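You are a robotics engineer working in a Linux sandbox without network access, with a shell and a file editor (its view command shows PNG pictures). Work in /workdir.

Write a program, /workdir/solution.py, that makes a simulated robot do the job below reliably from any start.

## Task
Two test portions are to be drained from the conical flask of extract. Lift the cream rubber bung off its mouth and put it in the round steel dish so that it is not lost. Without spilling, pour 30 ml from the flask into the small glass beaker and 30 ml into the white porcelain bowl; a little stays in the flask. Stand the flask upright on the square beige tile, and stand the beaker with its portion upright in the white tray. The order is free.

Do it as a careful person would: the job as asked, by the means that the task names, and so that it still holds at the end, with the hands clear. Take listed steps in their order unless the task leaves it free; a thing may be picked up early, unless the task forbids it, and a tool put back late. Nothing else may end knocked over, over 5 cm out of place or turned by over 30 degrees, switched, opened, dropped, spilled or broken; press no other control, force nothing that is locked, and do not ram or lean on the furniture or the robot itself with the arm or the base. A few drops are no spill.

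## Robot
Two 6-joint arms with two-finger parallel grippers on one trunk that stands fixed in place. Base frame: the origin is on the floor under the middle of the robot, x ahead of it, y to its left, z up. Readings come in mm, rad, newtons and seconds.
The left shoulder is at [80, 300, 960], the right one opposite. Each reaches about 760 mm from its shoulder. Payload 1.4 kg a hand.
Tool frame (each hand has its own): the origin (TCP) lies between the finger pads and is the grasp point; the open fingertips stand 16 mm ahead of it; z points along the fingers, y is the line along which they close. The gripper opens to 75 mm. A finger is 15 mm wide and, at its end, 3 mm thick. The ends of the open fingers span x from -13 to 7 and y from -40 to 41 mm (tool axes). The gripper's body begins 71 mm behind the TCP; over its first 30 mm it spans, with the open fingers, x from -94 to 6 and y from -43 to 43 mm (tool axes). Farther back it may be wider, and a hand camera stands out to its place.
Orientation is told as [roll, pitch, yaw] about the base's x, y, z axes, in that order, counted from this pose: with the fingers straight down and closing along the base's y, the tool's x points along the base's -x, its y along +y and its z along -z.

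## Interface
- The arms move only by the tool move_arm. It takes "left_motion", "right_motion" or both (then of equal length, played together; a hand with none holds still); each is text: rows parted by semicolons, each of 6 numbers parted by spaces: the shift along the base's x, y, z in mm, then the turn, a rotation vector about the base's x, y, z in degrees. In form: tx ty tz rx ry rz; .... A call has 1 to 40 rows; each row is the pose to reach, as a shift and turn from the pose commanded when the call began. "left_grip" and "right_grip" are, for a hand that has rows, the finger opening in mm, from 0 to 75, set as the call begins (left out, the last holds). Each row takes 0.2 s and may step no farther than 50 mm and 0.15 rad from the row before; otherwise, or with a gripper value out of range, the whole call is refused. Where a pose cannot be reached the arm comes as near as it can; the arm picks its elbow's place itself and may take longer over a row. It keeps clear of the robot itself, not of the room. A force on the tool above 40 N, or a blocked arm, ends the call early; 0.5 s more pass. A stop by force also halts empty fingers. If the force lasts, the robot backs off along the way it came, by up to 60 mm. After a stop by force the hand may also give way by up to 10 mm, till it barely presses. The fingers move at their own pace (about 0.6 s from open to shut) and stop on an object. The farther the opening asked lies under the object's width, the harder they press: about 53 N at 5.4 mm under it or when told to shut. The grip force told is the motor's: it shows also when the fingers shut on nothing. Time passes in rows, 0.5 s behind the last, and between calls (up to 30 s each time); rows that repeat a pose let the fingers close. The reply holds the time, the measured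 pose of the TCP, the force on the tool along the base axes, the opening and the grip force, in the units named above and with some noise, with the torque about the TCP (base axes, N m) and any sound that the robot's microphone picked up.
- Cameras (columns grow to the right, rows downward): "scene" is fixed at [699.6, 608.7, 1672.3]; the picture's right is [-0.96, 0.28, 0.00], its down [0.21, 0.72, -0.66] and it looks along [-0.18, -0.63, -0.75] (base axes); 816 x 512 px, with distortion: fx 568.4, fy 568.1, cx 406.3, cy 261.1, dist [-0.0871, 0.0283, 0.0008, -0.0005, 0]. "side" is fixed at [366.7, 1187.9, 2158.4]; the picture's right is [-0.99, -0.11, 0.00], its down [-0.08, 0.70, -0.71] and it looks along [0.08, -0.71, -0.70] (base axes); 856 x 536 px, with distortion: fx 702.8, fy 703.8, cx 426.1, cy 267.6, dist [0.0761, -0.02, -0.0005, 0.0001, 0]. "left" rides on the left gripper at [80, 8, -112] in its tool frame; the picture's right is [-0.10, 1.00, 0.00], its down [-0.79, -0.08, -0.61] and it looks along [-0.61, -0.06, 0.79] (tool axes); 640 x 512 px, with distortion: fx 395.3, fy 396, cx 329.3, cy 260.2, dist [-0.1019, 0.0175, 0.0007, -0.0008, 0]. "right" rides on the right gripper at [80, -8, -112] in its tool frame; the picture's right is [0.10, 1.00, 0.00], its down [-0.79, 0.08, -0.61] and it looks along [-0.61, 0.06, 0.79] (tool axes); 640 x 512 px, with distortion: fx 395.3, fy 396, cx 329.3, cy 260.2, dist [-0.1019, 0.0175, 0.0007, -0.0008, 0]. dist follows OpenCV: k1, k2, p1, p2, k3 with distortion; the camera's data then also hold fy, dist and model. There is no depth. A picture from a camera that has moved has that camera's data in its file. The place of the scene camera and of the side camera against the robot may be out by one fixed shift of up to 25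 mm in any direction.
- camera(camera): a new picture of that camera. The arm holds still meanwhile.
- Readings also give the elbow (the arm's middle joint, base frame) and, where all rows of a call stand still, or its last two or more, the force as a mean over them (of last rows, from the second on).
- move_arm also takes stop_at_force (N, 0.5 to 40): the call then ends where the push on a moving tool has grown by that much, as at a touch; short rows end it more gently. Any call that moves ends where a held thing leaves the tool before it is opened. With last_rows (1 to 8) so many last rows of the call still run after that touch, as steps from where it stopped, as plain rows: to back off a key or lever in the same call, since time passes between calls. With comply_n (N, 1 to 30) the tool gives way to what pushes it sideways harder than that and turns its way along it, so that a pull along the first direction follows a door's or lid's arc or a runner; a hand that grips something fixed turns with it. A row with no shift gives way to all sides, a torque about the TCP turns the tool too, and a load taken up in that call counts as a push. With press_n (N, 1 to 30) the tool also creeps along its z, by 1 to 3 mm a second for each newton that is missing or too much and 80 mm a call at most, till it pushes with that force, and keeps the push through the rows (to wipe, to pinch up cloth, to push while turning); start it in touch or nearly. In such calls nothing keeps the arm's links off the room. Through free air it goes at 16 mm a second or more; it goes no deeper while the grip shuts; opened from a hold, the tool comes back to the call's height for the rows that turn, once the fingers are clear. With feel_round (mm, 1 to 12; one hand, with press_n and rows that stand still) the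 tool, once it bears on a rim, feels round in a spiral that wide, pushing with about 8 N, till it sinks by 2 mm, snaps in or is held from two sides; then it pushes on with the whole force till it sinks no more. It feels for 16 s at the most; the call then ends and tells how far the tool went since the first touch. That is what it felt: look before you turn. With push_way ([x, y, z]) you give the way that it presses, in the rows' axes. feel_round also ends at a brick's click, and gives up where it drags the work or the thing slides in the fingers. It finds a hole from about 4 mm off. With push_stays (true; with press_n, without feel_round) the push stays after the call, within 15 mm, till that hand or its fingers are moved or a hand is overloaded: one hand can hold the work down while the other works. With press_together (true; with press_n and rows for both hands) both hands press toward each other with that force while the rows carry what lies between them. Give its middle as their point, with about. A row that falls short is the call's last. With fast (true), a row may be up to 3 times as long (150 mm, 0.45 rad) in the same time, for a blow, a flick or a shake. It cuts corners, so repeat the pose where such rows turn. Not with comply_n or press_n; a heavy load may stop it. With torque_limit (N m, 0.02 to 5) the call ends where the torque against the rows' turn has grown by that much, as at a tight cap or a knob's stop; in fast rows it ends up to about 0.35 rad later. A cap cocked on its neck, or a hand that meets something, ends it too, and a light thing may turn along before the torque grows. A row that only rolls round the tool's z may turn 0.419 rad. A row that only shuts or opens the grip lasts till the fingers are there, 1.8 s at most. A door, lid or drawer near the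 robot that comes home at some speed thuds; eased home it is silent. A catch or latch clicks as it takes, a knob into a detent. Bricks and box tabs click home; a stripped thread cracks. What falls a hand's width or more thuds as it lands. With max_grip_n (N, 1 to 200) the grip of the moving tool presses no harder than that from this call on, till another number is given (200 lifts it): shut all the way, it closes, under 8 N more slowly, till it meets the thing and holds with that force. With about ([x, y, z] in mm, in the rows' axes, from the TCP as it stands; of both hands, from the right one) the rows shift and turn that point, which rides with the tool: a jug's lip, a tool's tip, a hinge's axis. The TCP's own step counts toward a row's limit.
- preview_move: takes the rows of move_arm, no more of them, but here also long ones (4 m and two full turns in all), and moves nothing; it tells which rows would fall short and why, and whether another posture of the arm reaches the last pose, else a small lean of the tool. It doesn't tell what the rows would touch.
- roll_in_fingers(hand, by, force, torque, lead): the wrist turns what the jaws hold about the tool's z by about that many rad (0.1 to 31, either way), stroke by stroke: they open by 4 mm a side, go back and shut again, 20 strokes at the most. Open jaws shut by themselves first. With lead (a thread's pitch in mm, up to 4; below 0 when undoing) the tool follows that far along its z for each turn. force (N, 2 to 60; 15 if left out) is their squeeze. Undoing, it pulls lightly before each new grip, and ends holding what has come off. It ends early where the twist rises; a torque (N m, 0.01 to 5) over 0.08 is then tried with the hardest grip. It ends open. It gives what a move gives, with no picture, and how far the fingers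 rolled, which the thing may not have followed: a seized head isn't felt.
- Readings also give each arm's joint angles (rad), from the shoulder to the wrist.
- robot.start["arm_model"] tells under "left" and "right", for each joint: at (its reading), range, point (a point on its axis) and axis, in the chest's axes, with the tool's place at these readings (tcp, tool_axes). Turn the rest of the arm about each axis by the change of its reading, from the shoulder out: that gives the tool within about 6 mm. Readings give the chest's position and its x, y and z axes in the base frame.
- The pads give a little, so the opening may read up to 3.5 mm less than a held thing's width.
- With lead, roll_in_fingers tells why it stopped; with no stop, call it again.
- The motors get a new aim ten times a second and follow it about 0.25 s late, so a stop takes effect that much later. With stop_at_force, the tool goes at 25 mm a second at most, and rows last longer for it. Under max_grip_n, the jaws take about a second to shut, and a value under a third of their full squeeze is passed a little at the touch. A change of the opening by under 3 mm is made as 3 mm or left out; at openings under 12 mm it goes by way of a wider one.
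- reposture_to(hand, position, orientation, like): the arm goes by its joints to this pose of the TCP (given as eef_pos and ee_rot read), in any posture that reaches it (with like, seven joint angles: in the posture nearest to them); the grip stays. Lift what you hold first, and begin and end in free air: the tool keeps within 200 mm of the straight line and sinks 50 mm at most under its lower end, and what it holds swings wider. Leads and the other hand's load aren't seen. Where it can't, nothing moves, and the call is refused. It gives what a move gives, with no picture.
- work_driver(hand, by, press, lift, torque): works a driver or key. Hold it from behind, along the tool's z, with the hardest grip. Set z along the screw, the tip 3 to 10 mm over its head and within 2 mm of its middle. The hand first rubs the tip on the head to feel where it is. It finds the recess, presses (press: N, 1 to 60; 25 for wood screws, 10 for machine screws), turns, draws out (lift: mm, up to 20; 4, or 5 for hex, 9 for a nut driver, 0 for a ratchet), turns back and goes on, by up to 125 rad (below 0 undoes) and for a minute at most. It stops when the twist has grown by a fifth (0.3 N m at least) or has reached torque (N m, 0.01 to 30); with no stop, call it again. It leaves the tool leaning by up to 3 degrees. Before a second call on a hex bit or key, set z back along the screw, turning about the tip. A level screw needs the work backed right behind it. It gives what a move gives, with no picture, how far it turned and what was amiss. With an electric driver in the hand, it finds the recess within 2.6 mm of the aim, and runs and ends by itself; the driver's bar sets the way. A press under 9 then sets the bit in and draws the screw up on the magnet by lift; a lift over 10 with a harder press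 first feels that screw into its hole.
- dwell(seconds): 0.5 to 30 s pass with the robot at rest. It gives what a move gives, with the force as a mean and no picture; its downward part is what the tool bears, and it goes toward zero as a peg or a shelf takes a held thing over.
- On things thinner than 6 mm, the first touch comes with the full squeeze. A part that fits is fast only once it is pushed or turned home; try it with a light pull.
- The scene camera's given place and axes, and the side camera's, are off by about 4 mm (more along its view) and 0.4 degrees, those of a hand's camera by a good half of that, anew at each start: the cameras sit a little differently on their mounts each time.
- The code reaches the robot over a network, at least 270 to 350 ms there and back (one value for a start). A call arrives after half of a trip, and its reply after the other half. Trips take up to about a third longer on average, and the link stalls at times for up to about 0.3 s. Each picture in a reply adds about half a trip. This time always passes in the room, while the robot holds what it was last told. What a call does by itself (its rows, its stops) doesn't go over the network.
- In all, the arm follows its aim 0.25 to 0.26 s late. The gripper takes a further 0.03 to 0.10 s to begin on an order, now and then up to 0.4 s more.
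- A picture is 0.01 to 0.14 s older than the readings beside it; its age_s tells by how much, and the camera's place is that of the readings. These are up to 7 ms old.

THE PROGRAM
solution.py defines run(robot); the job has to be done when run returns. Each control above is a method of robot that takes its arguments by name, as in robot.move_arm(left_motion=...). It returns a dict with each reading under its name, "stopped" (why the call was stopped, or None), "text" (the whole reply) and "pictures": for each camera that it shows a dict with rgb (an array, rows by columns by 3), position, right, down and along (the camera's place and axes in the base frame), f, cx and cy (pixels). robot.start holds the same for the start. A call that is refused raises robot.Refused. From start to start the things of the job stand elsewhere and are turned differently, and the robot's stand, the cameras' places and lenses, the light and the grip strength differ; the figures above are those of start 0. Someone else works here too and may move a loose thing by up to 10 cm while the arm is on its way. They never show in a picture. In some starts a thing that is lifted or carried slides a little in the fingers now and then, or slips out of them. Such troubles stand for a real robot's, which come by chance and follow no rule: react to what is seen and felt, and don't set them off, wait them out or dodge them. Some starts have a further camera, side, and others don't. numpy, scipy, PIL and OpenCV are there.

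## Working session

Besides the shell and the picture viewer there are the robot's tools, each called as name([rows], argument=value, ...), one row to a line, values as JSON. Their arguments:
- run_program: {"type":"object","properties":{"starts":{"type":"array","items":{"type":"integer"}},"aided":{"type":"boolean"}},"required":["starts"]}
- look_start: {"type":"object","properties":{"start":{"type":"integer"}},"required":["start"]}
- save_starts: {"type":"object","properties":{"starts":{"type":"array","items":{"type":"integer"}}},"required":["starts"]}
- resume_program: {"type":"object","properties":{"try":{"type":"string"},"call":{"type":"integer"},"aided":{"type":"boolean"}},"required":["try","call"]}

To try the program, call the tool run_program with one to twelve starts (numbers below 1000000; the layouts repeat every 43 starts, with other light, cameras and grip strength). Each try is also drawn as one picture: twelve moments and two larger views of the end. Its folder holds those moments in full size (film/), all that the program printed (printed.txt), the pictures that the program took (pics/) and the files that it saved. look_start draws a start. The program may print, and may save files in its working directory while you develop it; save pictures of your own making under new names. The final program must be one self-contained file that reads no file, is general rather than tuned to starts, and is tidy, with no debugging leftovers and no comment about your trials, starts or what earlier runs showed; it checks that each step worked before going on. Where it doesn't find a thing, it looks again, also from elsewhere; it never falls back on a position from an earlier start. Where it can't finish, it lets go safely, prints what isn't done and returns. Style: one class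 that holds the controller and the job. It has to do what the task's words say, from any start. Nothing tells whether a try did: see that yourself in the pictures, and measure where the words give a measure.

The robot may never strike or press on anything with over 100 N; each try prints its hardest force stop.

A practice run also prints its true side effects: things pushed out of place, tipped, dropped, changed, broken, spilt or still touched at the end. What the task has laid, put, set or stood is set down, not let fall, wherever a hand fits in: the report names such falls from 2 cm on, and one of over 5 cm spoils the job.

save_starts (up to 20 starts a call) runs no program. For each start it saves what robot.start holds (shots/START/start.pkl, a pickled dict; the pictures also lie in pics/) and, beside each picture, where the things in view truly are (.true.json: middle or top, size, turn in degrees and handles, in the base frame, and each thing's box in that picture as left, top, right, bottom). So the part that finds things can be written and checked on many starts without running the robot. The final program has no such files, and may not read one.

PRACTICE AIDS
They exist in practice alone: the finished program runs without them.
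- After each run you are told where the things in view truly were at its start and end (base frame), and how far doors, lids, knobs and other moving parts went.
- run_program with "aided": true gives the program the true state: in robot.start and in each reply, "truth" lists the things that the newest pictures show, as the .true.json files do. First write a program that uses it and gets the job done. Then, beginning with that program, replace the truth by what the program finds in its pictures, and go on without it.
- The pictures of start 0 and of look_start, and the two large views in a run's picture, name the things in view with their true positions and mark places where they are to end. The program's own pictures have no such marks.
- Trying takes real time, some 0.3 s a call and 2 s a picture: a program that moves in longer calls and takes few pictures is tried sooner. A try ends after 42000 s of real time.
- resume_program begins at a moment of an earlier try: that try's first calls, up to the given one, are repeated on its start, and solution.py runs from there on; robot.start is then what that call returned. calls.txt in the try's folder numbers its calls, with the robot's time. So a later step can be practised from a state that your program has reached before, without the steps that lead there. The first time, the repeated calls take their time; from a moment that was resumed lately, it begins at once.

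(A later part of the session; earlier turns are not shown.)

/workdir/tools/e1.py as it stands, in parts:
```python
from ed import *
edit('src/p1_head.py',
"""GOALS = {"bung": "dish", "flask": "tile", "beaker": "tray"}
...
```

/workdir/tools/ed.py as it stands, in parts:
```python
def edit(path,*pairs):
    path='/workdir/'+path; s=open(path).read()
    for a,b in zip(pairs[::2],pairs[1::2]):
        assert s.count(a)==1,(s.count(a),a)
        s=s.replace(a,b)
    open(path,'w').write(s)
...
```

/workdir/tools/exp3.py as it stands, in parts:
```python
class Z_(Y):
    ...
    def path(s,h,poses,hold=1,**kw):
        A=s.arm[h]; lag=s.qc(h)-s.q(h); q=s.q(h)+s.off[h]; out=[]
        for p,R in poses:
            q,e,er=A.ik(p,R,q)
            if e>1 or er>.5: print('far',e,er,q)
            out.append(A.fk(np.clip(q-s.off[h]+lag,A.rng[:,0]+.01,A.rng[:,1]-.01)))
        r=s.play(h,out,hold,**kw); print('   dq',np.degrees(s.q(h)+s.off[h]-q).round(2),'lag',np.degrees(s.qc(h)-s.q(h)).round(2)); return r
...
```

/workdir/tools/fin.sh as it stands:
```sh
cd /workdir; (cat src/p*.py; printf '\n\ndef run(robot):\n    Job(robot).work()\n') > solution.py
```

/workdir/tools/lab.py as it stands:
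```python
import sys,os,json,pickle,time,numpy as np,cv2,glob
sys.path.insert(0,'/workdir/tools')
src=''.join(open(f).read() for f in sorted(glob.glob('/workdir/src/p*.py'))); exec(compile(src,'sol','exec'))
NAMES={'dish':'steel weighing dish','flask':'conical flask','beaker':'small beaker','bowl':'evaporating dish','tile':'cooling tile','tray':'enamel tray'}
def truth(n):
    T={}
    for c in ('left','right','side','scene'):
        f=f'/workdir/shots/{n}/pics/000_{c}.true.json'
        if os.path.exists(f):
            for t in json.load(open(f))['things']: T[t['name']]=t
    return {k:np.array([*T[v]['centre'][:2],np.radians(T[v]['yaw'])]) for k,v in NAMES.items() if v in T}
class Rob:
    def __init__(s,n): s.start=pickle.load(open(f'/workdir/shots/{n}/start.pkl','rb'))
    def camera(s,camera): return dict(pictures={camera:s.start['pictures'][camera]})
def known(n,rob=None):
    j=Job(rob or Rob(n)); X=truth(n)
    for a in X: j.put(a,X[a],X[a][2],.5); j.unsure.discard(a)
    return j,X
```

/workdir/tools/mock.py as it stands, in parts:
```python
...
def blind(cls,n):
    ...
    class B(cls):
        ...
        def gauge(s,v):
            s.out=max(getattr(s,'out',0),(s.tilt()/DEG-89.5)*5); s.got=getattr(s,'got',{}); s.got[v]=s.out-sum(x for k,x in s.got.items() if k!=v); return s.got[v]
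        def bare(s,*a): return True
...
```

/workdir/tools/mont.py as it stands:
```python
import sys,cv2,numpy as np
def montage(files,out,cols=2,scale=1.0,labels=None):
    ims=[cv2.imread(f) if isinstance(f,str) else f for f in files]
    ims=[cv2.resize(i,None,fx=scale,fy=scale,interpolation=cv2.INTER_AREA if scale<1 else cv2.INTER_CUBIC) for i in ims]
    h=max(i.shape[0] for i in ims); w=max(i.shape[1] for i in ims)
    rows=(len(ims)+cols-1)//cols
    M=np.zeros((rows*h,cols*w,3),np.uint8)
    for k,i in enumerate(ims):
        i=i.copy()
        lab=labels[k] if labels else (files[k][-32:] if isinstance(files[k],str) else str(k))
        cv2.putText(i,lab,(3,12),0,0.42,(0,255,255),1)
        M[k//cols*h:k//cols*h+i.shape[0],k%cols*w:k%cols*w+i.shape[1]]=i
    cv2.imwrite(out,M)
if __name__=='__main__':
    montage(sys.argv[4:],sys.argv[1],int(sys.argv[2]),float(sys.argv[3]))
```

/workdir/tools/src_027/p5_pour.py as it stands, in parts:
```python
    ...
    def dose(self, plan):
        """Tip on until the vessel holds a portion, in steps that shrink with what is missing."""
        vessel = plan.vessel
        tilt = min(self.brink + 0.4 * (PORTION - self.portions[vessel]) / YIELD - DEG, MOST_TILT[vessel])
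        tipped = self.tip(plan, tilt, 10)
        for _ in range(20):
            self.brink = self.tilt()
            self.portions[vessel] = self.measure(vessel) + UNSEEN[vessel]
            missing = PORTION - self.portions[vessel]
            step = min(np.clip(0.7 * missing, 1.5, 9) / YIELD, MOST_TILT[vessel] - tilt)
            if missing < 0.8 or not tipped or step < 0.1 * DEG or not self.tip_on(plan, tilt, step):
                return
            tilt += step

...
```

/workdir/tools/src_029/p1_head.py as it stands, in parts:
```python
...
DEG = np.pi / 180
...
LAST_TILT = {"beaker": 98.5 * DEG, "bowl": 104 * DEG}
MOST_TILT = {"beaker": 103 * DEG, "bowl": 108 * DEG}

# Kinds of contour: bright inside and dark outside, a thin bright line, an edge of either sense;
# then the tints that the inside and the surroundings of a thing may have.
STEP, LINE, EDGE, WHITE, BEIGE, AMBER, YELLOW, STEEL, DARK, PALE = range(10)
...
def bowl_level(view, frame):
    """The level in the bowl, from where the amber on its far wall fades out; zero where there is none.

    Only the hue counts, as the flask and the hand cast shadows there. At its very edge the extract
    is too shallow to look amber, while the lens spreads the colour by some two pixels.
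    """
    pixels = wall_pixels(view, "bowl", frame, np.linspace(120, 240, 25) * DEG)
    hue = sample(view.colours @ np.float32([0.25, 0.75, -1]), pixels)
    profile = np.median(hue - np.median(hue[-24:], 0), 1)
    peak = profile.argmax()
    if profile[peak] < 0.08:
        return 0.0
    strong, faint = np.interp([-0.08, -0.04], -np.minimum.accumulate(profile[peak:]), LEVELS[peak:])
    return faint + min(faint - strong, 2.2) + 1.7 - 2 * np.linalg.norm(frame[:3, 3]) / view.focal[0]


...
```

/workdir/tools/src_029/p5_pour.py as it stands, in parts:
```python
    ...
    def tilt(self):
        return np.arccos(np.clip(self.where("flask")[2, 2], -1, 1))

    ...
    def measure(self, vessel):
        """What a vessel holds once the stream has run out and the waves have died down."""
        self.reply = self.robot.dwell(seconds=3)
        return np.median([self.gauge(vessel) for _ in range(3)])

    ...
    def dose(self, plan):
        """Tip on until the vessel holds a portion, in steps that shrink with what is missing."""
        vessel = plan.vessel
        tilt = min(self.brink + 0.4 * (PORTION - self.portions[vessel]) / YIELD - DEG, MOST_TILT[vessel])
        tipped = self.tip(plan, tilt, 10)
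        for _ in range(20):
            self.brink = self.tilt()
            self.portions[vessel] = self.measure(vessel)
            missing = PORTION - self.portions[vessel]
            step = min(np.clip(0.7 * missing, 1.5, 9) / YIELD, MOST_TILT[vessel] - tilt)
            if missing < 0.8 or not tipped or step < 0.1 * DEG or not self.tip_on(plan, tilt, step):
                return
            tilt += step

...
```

View /workdir/view/a.png

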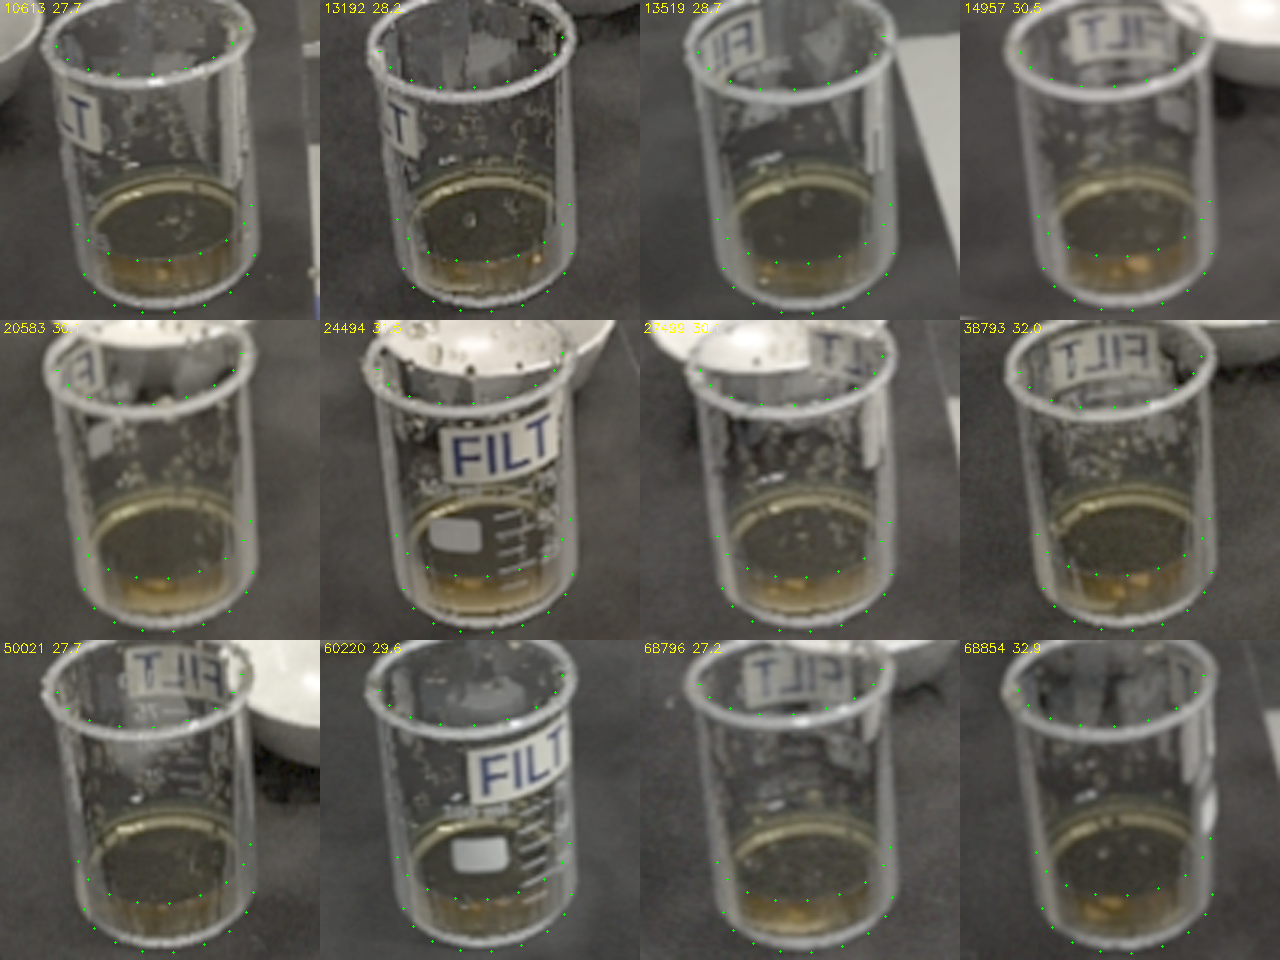

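View /workdir/runs/029_start10613/film.png

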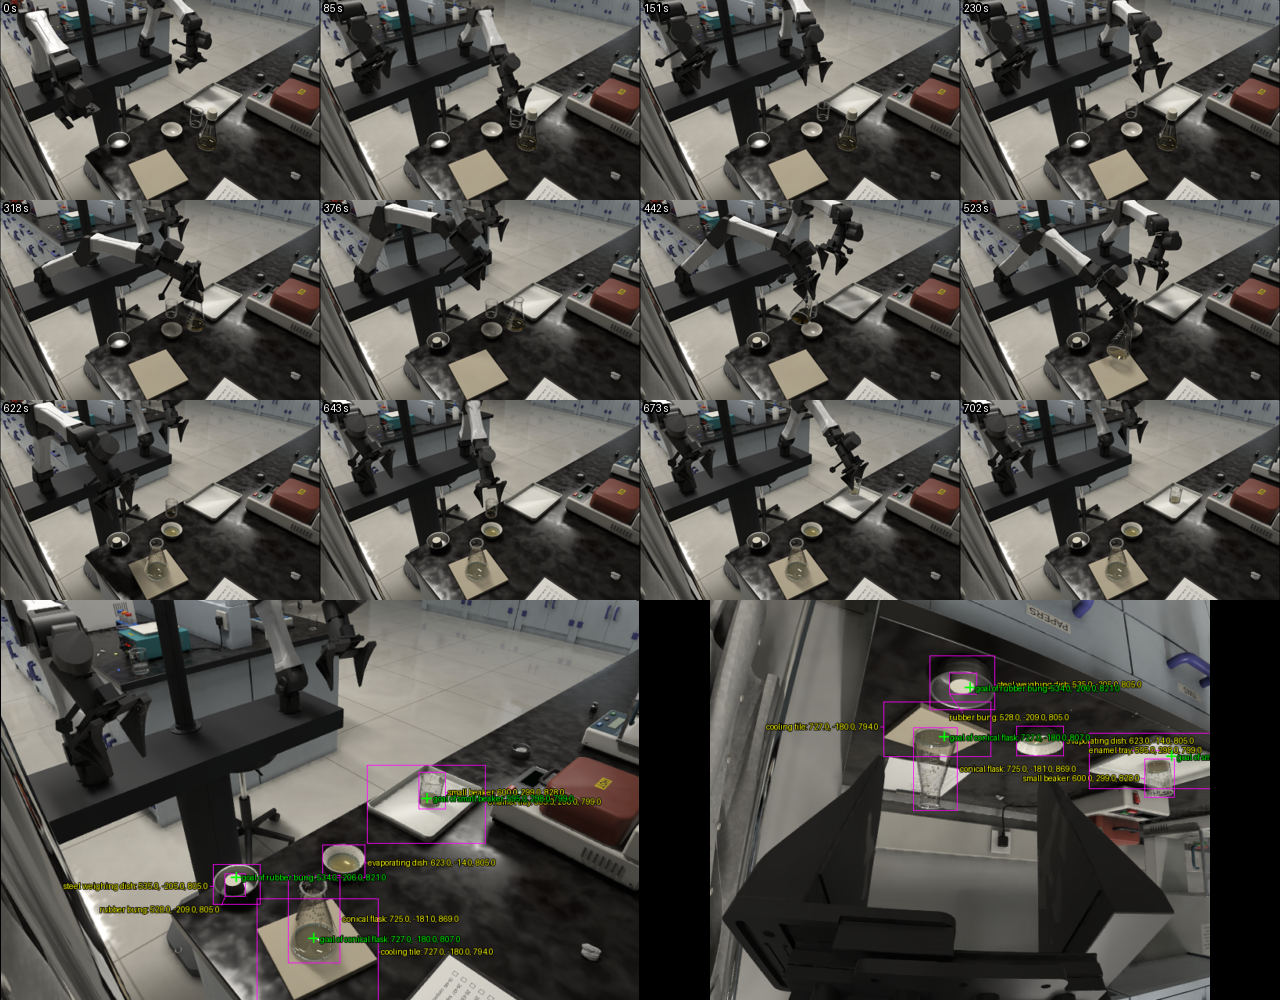

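View /workdir/runs/029_start50021/film.png

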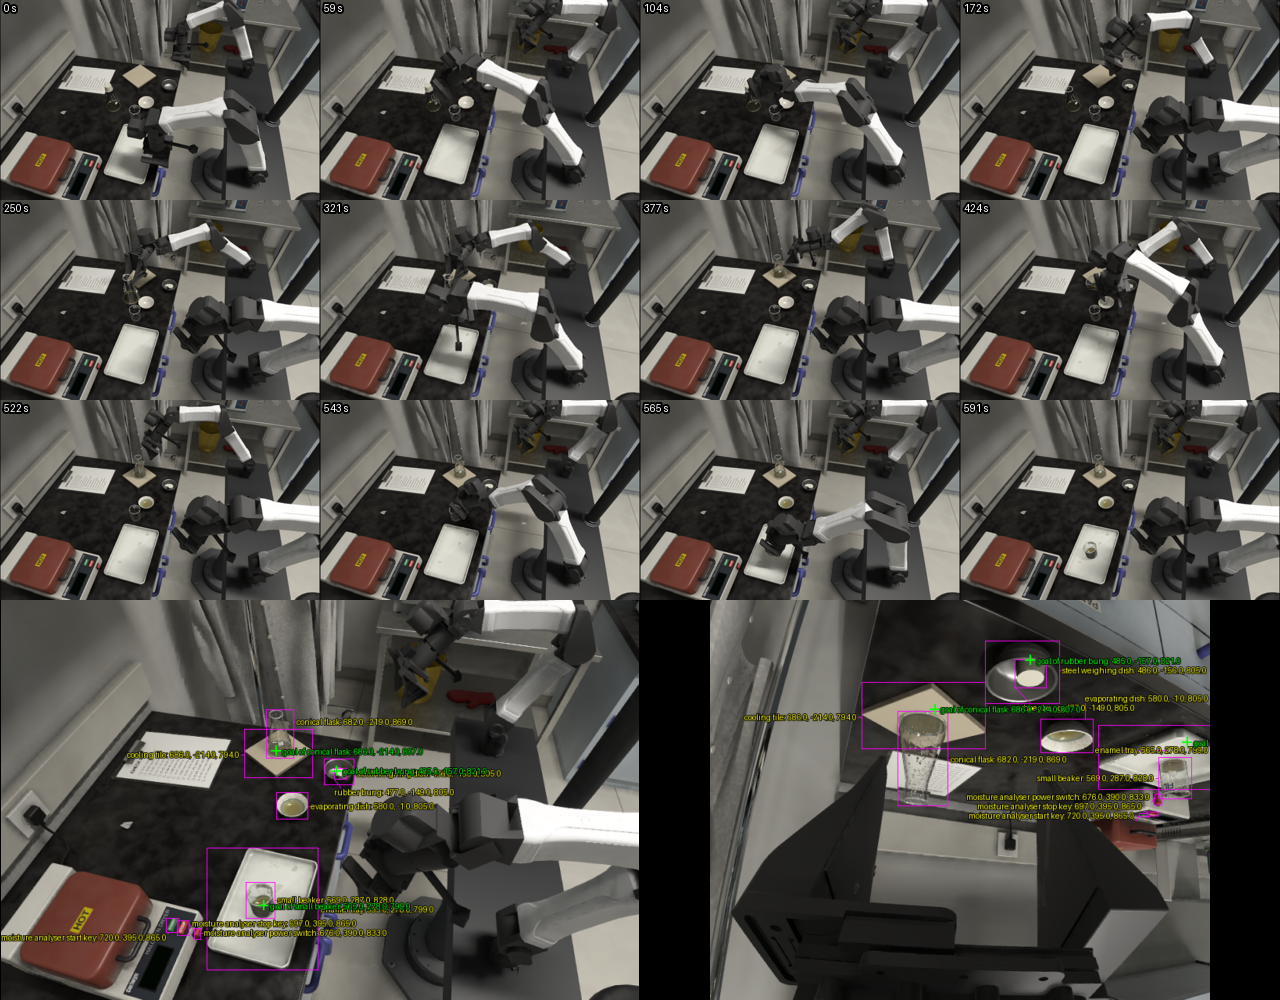

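```bash
cd /workdir/tools; export OMP_NUM_THREADS=1 OPENBLAS_NUM_THREADS=1; cat > h18.py <<'E'
from lab import *
from mont import montage
ims=[];labs=[]
for run in sys.argv[1:]:
    for d in sorted(glob.glob(f'/workdir/runs/{run}_*')):
        f=sorted(glob.glob(d+'/pics/*_left.png'),key=lambda f:int(os.path.basename(f).split('_')[0]))[-1]
        ims.append(cv2.imread(f)[0:230,160:520][::-1,::-1].copy()); labs.append(os.path.basename(d))
montage(ims,'/workdir/view/a.png',4,.9,labs)
E
python h18.py 021 029
```

```text
(no output)
```

View /workdir/view/a.png

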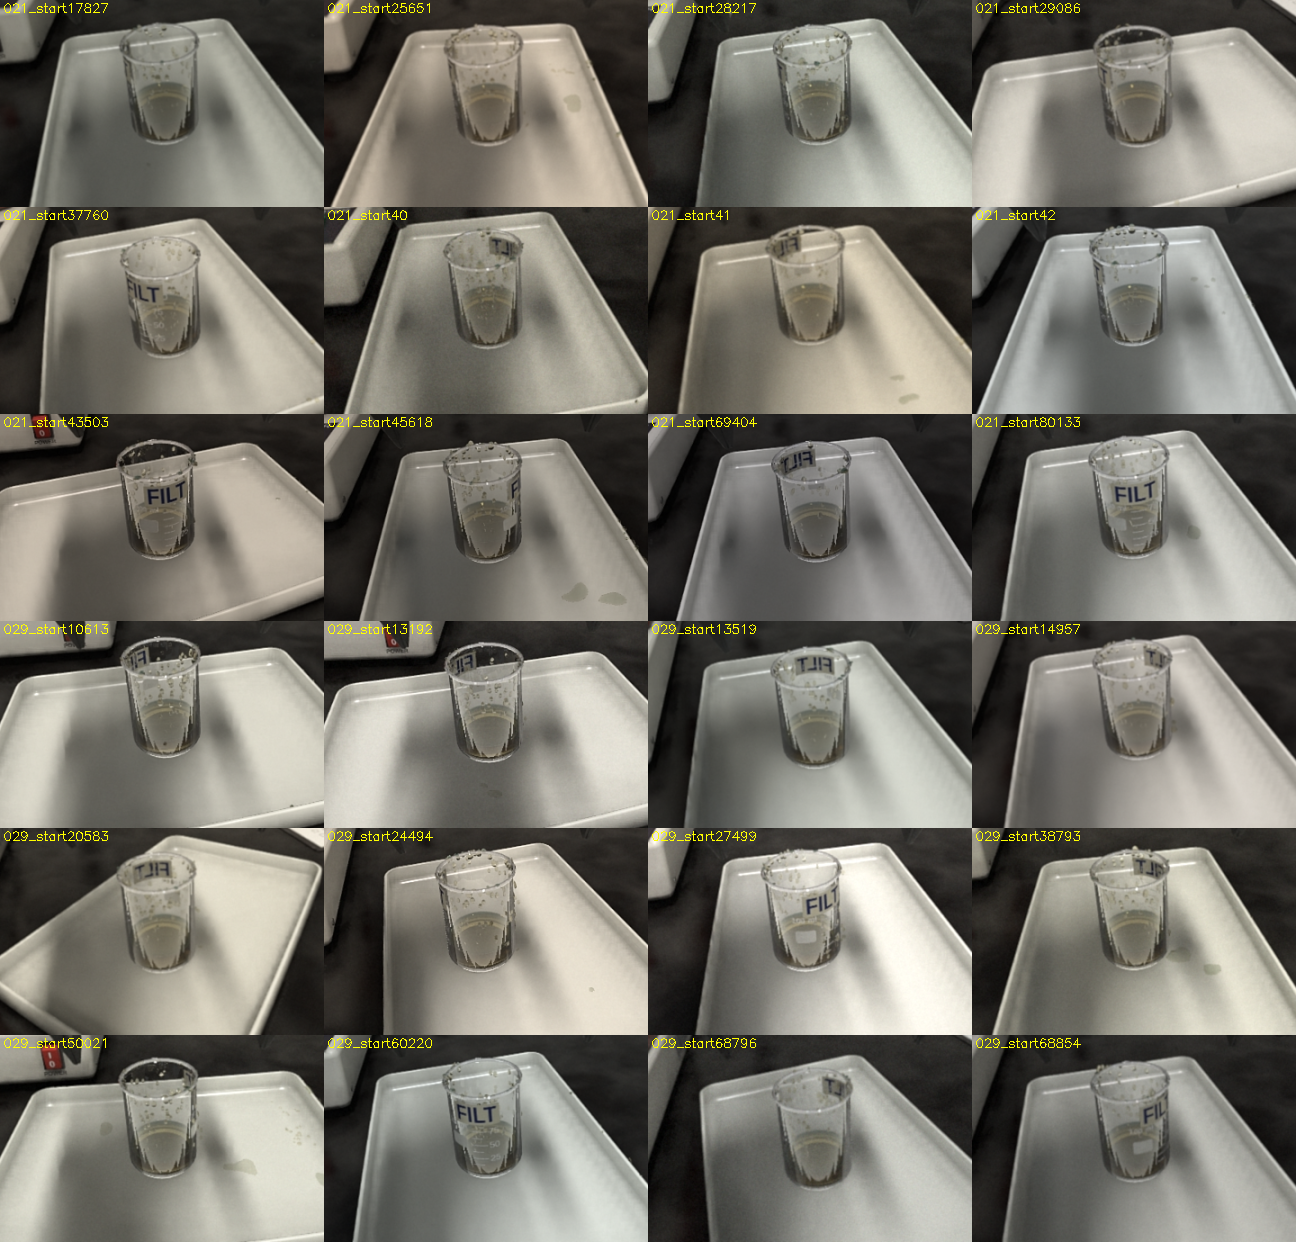

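```bash
cd /workdir/tools; export OMP_NUM_THREADS=1 OPENBLAS_NUM_THREADS=1; python - <<'E'
from ed import *
edit('src/p1_head.py','''MOST_TILT = {"beaker": 103 * DEG, "bowl": 108 * DEG}
''','''MOST_TILT = {"beaker": 103 * DEG, "bowl": 108 * DEG}
# What is still to drip, or is hidden by ripples, while a vessel is read under the tipped flask (ml).
UNSEEN = {"beaker": 0.0, "bowl": 2.3}
''','+ 1.7 - 2 *','+ 1.45 - 2 *')
edit('src/p5_pour.py','''            self.portions[vessel] = self.measure(vessel)
            missing''','''            self.portions[vessel] = self.measure(vessel) + UNSEEN[vessel]
            missing''')
edit('tools/mock.py','return s.got[v]','return s.got[v]-(UNSEEN[v] if s.tilt()>1 else 0)')
E
python m1.py 0 42; cd ..; sed -n 1,119p src/p2_see.py; sed -n '152,$p' src/p2_see.py
```

```text
 0 Rbu>dish arr0s (108,5,18) be(60,25,10|d349 e37 f0.09) bo(40,55,5|d349 e41 f0.19) Rfl>tile Lbe>tray done, with 30 ml in the beaker and 29 ml in the bowl  sim 277 real 5
42 Lbu>dish arr0s (116,8,3) be(60,25,10|d349 e37 f0.09) bo(40,55,6|d319 e47 f0.06) Rfl>tile Lbe>tray done, with 30 ml in the beaker and 29 ml in the bowl  sim 284 real 5

class Job:
    """The controller and the job."""

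    def __init__(self, robot):
        self.robot = robot
        self.reply = robot.start
        self.arms = {hand: make_arm(robot.start, hand) for hand in HANDS}
        self.fixed = [camera for camera in robot.start["pictures"] if camera not in HANDS]
        self.random = np.random.default_rng(0)
        self.capped = True
        self.cast = {}
        self.anchor = {}
        self.support = dict.fromkeys(BULK)
        self.unsure = set(STANDING)
        self.portions = dict.fromkeys(("beaker", "bowl"), 0.0)
        self.due = list(self.portions)
        self.brink = FIRST_TILT

        spreads = {"bench": [3], "stand": [12] * 3}
        spreads.update({camera: [3, 3, 6] + [0.006] * 3 for camera in self.fixed})
        for hand in HANDS:
            spreads[hand + " joints"] = np.array([1.2, 2, 2, 2.5, 2.5, 3]) * DEG
            spreads[hand] = [3] * 3 + [0.004] * 3
        spreads.update({name: [1] * 6 for name in BULK})
        ends = np.cumsum([len(spread) for spread in spreads.values()])
        self.slot = {key: np.arange(end - len(spreads[key]), end) for key, end in zip(spreads, ends)}
        self.state = np.zeros(ends[-1])
        self.covariance = np.diag(np.concatenate(list(spreads.values())) ** 2.0)
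        for hand in HANDS:
            tool, points, axes = chain(self.arms[hand], self.readings(hand))
            slope = np.zeros((3, len(self.state)))
            slope[:, self.slot[hand + " joints"]] = np.cross(axes, tool[:3, 3] - points).T
            self.pin(slope, 3.5)

    # ------------------------------------------------------------ the estimate

    def readings(self, hand):
        return np.array(self.reply[hand + "_joint angles"], float)[JOINTS]

    def opening(self, hand):
        return self.reply[hand + "_grip_width"]

    def angles(self, hand, state=None):
        """The arm's joint angles, corrected for the errors of their readings."""
        return self.readings(hand) + (self.state if state is None else state)[self.slot[hand + " joints"]]

    def offset(self, key, state=None):
        """The estimated error of a camera, a hand or a thing, as a small pose."""
        error = (self.state if state is None else state)[self.slot[key]]
        return pose(error[:3], error[3:])

    def tool(self, hand, state=None):
        """The pose that the tool truly has."""
        return chain(self.arms[hand], self.angles(hand, state))[0] @ self.offset(hand, state)

    def holder(self, name):
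        return next((hand for hand in HANDS if self.arms[hand].held == name), None)

    def in_hand(self, name, state=None):
        """The pose of a held thing in the tool's frame."""
        return self.offset(name, state) @ self.anchor[name]

    def bench(self, state=None):
        return BENCH + (self.state if state is None else state)[self.slot["bench"][0]]

    def where(self, name, state=None):
        """The pose of a thing, whose origin is the middle of its foot."""
        state = self.state if state is None else state
        if self.holder(name):
            return self.tool(self.holder(name), state) @ self.in_hand(name, state)
        height = self.bench(state) + FLOORS[self.support[name]]
        return pose(UP * height) @ self.anchor[name] @ self.offset(name, state)

    def eye(self, view, state=None):
        state = self.state if state is None else state
        if view.camera in HANDS:
            return self.tool(view.camera, state) @ view.nudge @ self.arms[view.camera].mount
        return shifted(view.frame, state[self.slot["stand"]]) @ self.offset(view.camera, state)

    def relative(self, view, name, state=None):
        """The pose of a thing in a camera's frame."""
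        return np.linalg.inv(self.eye(view, state)) @ self.where(name, state)

    def sensitivity(self, view, name):
        """How a thing's pose in a camera's frame moves with the state (a 6 x n matrix)."""
        holder = self.holder(name)
        keys = {name, view.camera, view.camera + " joints" if view.camera in HANDS else "stand"}
        keys |= {holder, holder + " joints"} if holder else {"bench"}
        undo = np.linalg.inv(self.relative(view, name))
        slope = np.zeros((6, len(self.state)))
        for index in np.concatenate([self.slot[key] for key in keys]):
            state = self.state.copy()
            state[index] += 1e-3
            slope[:, index] = gap(self.relative(view, name, state) @ undo, np.eye(4)) / 1e-3
        return slope

    def loosen(self, key, spread):
        self.covariance[self.slot[key], self.slot[key]] += np.square(spread)

    def pin(self, slope, spread):
        """Take in that some combinations of the state are right to within spread."""
        shared = slope @ self.covariance
        self.covariance -= shared.T @ np.linalg.solve(shared @ slope.T + spread ** 2 * np.eye(len(slope)), shared)

    def restart(self, name, anchor, spread):
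        """Begin a thing's estimate anew."""
        slot = self.slot[name]
        self.anchor[name] = anchor
        self.state[slot] = self.covariance[slot] = self.covariance[:, slot] = 0
        self.loosen(name, spread)

    def put(self, name, spot, yaw, spread):
        """Begin the estimate of a thing that stands upright at spot."""
        turn = 0.05 if name in HALF_SIDES else 1e-3
        self.restart(name, pose([*spot[:2], 0], UP * yaw), [spread, spread, 0.3, 1e-3, 1e-3, turn])

    # ------------------------------------------------------------ seeing

                shapes = [finger_points(self.opening(hand), side) for side in (1, -1)]
                shapes.append(np.array([[x, y, z] for x, z in ((4, -61), (0, -100)) for y in (-55, 55)]))
                for shape in shapes:
                    hull = cv2.convexHull(project(view, apply(to_camera, shape)).astype(np.int32))
                    cv2.fillConvexPoly(hidden, hull, 1)
                    cv2.polylines(hidden, [hull], True, 1, 16)
                continue
            for *centre, radius in moved_balls(undo, self.arm_balls(hand)):
                if centre[2] > 60:
                    pixel = project(view, np.array(centre))
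                    size = (radius + 15) * view.focal[0] / centre[2]
                    cv2.circle(hidden, (int(pixel[0]), int(pixel[1])), int(size), 1, -1)
        view.clear = np.pad(1 - hidden[4:-4, 4:-4], 4).astype(np.float32)
        return view

    def bench_only(self, view):
        """A view in which the opaque things count as hidden, so that only what lies between them shows."""
        clear = view.clear.copy()
        for name in ("tray", "tile", "bowl", "dish"):
            (radius, height), boxy = BULK[name][0], name in HALF_SIDES
            rim = (rectangle(HALF_SIDES[name], height, 0, 0, 2) if boxy else ring(radius, height, 0))[:, :3]
            foot = rim * [1, 1, 0] * (1 if boxy else 0.7)
            points = apply(self.relative(view, name), np.vstack([rim, foot]))
            if points[:, 2].min() > 40:
                hull = cv2.convexHull(project(view, points).astype(np.int32))
                cv2.fillConvexPoly(clear, hull, 0)
                cv2.polylines(clear, [hull], True, 0, 4)
        return SimpleNamespace(**{**vars(view), "clear": clear})

    def fit_for(self, views, name):
        """The views as they serve to look for a thing; a bung on the bench may have rolled against others."""
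        astray = name == "bung" and not self.support[name] and not self.holder(name)
        return [self.bench_only(view) for view in views] if astray else views

    def looks(self, name, frame):
        """The contour that a thing now has, for a pose in a camera's frame."""
        if name == "flask":
            filled = not (self.holder(name) or self.support[name] or any(self.portions.values()))
        else:
            filled = self.portions.get(name, 0) > 8
        return contour(name, np.linalg.inv(frame)[:3, 3], self.capped, filled, self.holder(name) or self.support[name])

    def outline(self, view, name, frame):
        return trace(view, self.looks(name, frame), frame)

    def check_mount(self, view):
        """Correct a hand camera's place on its tool by the fingers that it sees."""
        arm, rows = self.arms[view.camera], finger_contour(self.opening(view.camera))
        whole = SimpleNamespace(**{**vars(view), "clear": np.ones_like(view.clear)})
        prior = np.diag(np.array([1.3, 1.3, 2.7, 0.003, 0.003, 0.003]) ** -2.0)
        error = np.zeros(6)
        for reach in (16, 12, 9, 7, 5, 4, 3, 3):
            frame = pose(error[:3], error[3:]) @ np.linalg.inv(arm.mount)
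            weight, pull = contour_pull(whole, *trace(view, rows, frame), reach, 0)
            error += np.linalg.solve(weight + prior, pull - prior @ error)
        if error @ prior @ error < 30:
            arm.mount = arm.mount @ np.linalg.inv(pose(error[:3], error[3:]))

    def backing(self, view, name, state=None):
        """The supported and the visible share of a thing's contour at its estimated place."""
        points, normals, kinds = self.outline(view, name, self.relative(view, name, state))
        return np.ravel(evidence(view, points[None], normals, kinds, 1.5))

    def align(self, sights):
        """The likely change of state that lays contours best over their pictures, by random search."""
        values, vectors = np.linalg.eigh(self.covariance)
        root = vectors * np.sqrt(np.maximum(values, 0))
        best, width = np.zeros(len(self.state)), 1.0
        for _ in range(6):
            draws = self.random.normal(size=(700, len(best))) * np.linspace(0, 1.4, 700)[:, None] ** 0.3
            changes = width * draws @ root.T
            score, blur = 0, 0
            for view, name, slope in sights:
                points, normals, kinds = self.outline(view, name, self.relative(view, name, self.state + best))
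                placings = drift(points, changes @ slope.T)
                scatter = np.linalg.norm(placings[:, 0, :2].std(0))
                score = score + evidence(view, placings, normals, kinds, max(1.5, 0.35 * scatter))[0]
                blur = max(blur, scatter)
            best = best + changes[np.argmax(score)]
            if blur < 2.5:
                break
            width *= 0.45
        return best

    def fuse(self, views, names):
        """Refine the estimate by the contours of some things in some pictures; whether any bore them out."""
        sights = [(view, name, self.sensitivity(view, name)) for view in views for name in sorted(names)
                  if self.backing(view, name)[1] > 0.1]
        if not sights:
            return False
        change = self.align(sights)
        shares = [self.backing(view, name, self.state + change) for view, name, _ in sights]
        sights = [sight for sight, (supported, visible) in zip(sights, shares)
                  if visible >= 0.2 and supported >= 0.3 * visible]
        if not sights:
            return False
        prior = np.linalg.inv(self.covariance)
        fault = np.diag([0.4 ** 2] * 3 + [0.003 ** 2] * 3)
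        for reach in (5, 4, 3, 2.5, 2.5):
            weight, pull = prior.copy(), np.zeros(len(change))
            for view, name, slope in sights:
                frame = self.relative(view, name, self.state + change)
                local, tug = contour_pull(view, *self.outline(view, name, frame), reach, frame[:3, 3])
                temper = np.linalg.inv(np.eye(6) + local @ fault)
                centred = np.vstack([slope[:3] + np.cross(slope[3:].T, frame[:3, 3]).T, slope[3:]])
                weight += centred.T @ temper @ local @ centred
                pull += centred.T @ temper @ (tug + local @ centred @ change)
            change = np.linalg.solve(weight, pull)
        covariance = np.linalg.inv(weight)
        self.state, self.covariance = self.state + change, (covariance + covariance.T) / 2
        return True

    def scan(self, views, name, spots, yaw, slack):
        """Score each of many spots as the place of a standing thing, over several pictures."""
        height = self.bench() + FLOORS[self.support[name]]
        middle = spots.mean(0)
        supported, visible = np.zeros((2, len(spots)))
        for view in views:
            undo = np.linalg.inv(self.eye(view))
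            points, normals, kinds = self.outline(view, name, undo @ pose([*middle, height], UP * yaw))
            for first in range(0, len(spots), 8000):
                part = slice(first, first + 8000)
                placings = (points + ((spots[part] - middle) @ undo[:3, :2].T)[:, None]).astype(np.float32)
                shares = evidence(view, placings, normals, kinds, slack)
                supported[part] += shares[0]
                visible[part] += shares[1]
        return supported / (visible + 0.15)

    def search(self, views, name, area):
        """The best place for a thing within an area: (score, spot, yaw)."""
        views, boxy = self.fit_for(views, name), name in HALF_SIDES
        step = 8.0 if boxy else 3.0
        yaws = np.arange(0, 180 if name == "tray" else 90, 6) * DEG if boxy else [0.0]
        spots = np.stack(np.meshgrid(*(np.arange(*span, step) for span in area)), -1).reshape(-1, 2)
        for other in set(self.anchor) - self.unsure - {name}:
            distances = footprint_distance(other, self.where(other), spots)
            if other == self.support[name]:
                spots = spots[distances < -12]
            elif not self.holder(other) and self.support[other] != name and not self.support[name]:
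                spots = spots[distances > BULK[name][0][0] - 12]
        if not len(spots):
            return 0.0, None, None
        scores = np.array([self.scan(views, name, spots, yaw, step * 0.8) for yaw in yaws])
        nearby = np.stack(np.meshgrid(*[np.linspace(-step, step, 9)] * 2), -1).reshape(-1, 2)
        found = []
        for _ in range(4):
            turn, index = np.unravel_index(scores.argmax(), scores.shape)
            for yaw in yaws[turn] + np.arange(-4.5, 5, 1.5) * DEG if boxy else yaws:
                fine = self.scan(views, name, spots[index] + nearby, yaw, 2.0 if boxy else 1.5)
                found.append((fine.max(), spots[index] + nearby[fine.argmax()], yaw))
            scores[:, np.linalg.norm(spots - spots[index], axis=1) < 25] = -1
        return max(found, key=lambda entry: entry[0])

    def find(self, views, name, area, least):
        """Take the best place in an area for a thing, if its score is above least."""
        score, spot, yaw = self.search(views, name, area)
        if score > least:
            self.put(name, spot, yaw, 50)
            self.unsure.discard(name)
            for view in sorted(views, key=lambda view: -self.backing(view, name)[0])[:1]:
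                middle, slope = self.relative(view, name)[:3, 3], self.sensitivity(view, name)
                ray = middle / np.linalg.norm(middle)
                self.pin(np.cross(ray, slope[:3].T + np.cross(slope[3:].T, middle)).T, 2.5)
        return score > least

    def discover(self, views):
        """Find the things that are still missing, laying each picture on those that are known."""
        aligned = []
        for view in views:
            if self.fuse([view], set(STANDING) - self.unsure) or view.camera in self.fixed:
                aligned.append(view)
            least = 0.68 if len(aligned) < 2 else 0.45 if view is views[-1] else 0.62
            found = [name for name in STANDING
                     if name in self.unsure and aligned and self.find(aligned, name, WORK_AREA, least)]
            for earlier in aligned:
                self.fuse([earlier], found)

    def presence(self, views, name):
        """How far the pictures bear out a thing's estimated place, and how much of it they show."""
        supported, visible = sum(self.backing(view, name) for view in self.fit_for(views, name))
        return supported / (visible + 0.15), visible

    def slides(self, view, name):
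        """Poses that a held thing may have slid or turned to in the fingers, by its hand's picture."""
        to_camera = np.linalg.inv(view.nudge @ self.arms[view.camera].mount)
        moves = np.array([[ahead, 0, -down] for ahead in np.arange(-10, 11, 2.5) for down in np.arange(-6, 38, 1.5)])
        least, found = max(self.presence([view], name)[0] + 0.1, 0.3), []
        for turns in np.split(np.arange(-45, 46, 3), [5, 12, 19, 26]):
            options = []
            for turn in turns * DEG:
                grip = pose(turn=[0, turn, 0]) @ self.in_hand(name)
                frame = to_camera @ grip
                points, normals, kinds = self.outline(view, name, frame)
                supported, visible = evidence(view, points + (moves @ frame[:3, :3].T)[:, None], normals, kinds, 1.5)
                scores = supported / (visible + 0.15) - 0.2 * abs(turn) - 0.005 * np.abs(moves[:, 0])
                options.append((scores.max(), grip @ pose(moves[scores.argmax()])))
            score, grip = max(options, key=lambda option: option[0])
            if score > least:
                found.append(grip)
        return found

    def follow_held(self, views, name):
        """Fit a held thing to the pictures, where it was or where it may have slid to, whichever they bear out best."""
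        self.loosen(name, [0.8, 0.1, 0.4, 0, 0.015, 0.004])
        own = [view for view in views if view.camera == self.holder(name)]
        grips = [grip for view in own for grip in self.slides(view, name)]
        before, start, outcomes = self.in_hand(name), (self.state, self.covariance, self.anchor[name]), []
        for grip in [None] + grips:
            self.state, self.covariance, self.anchor[name] = (part.copy() for part in start)
            if grip is not None:
                self.restart(name, grip, [3, 0.5, 2, 0.01, 0.05, 0.015])
            self.fuse(own, [name])
            self.fuse([view for view in views if view.camera != self.holder(name)], [name])
            present, slid = self.presence(views, name)[0], slippage(before, self.in_hand(name))
            if grip is None or present > 0.42:
                outcomes.append((present - min(0.06 * slid, 0.1), self.state, self.covariance, self.anchor[name]))
        _, self.state, self.covariance, self.anchor[name] = max(outcomes, key=lambda outcome: outcome[0])

    def look(self, *hands):
        """Look with the fixed cameras and the given hands, and follow whatever has moved; gives the views."""
        views = [self.take_view(camera) for camera in self.fixed + list(hands)]
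        known = [name for name in self.anchor if name not in self.unsure]
        standing = [name for name in known if not self.holder(name)]
        for name in standing:
            self.loosen(name, [0.5, 0.5, 0, 0, 0, 0.002 * (name in HALF_SIDES)])
        for camera in self.fixed:
            self.loosen(camera, [0.3] * 3 + [3e-4] * 3)
        for view in views:
            self.fuse([view], standing)
        for name in set(known) - set(standing) - {"bung"}:
            self.follow_held(views, name)
        for name in standing:
            present, visible = self.presence(views, name)
            if visible > 0.4 and present < 0.55:
                if self.find(views, name, around(self.spot(name), 125), max(present + 0.25, 0.45, SEEN.get(name, 0))):
                    for view in views:
                        self.fuse([view], [name])
        return views
```

```bash
cd /workdir; bash tools/fin.sh; python - <<'E'
import ast,re
s=open('solution.py').read(); t=ast.parse(s)
names=[n.name for n in ast.walk(t) if isinstance(n,(ast.FunctionDef,ast.ClassDef))]+[x.id for n in t.body if isinstance(n,ast.Assign) for x in ast.walk(n.targets[0]) if isinstance(x,ast.Name)]
print('unused',[n for n in set(names) if len(re.findall(r'\b'+n+r'\b',s))<2])
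for f in ast.walk(t):
    if isinstance(f,ast.FunctionDef):
        st={x.id for x in ast.walk(f) if isinstance(x,ast.Name) and isinstance(x.ctx,ast.Store)}|{a.arg for a in f.args.args}; ld={x.id for x in ast.walk(f) if isinstance(x,ast.Name) and isinstance(x.ctx,ast.Load)}
        if st-ld-{'_'}: print(f.name,st-ld-{'_'})
print([n.name for n in t.body if isinstance(n,ast.ClassDef)])
E
grep -nE "open\(|truth|pickle|trial|earlier|start [0-9]|TODO|debug|print\(" solution.py
```

```text
unused ['__init__']
['Job']
916:            for earlier in aligned:
917:                self.fuse([earlier], found)
1488:            print(f"{trouble}; taking it anew")
1880:                print(f"given up: {trouble}")
1882:        print("not done: " + "; ".join(self.undone()) if self.undone() else f"done, with {amounts}")
```

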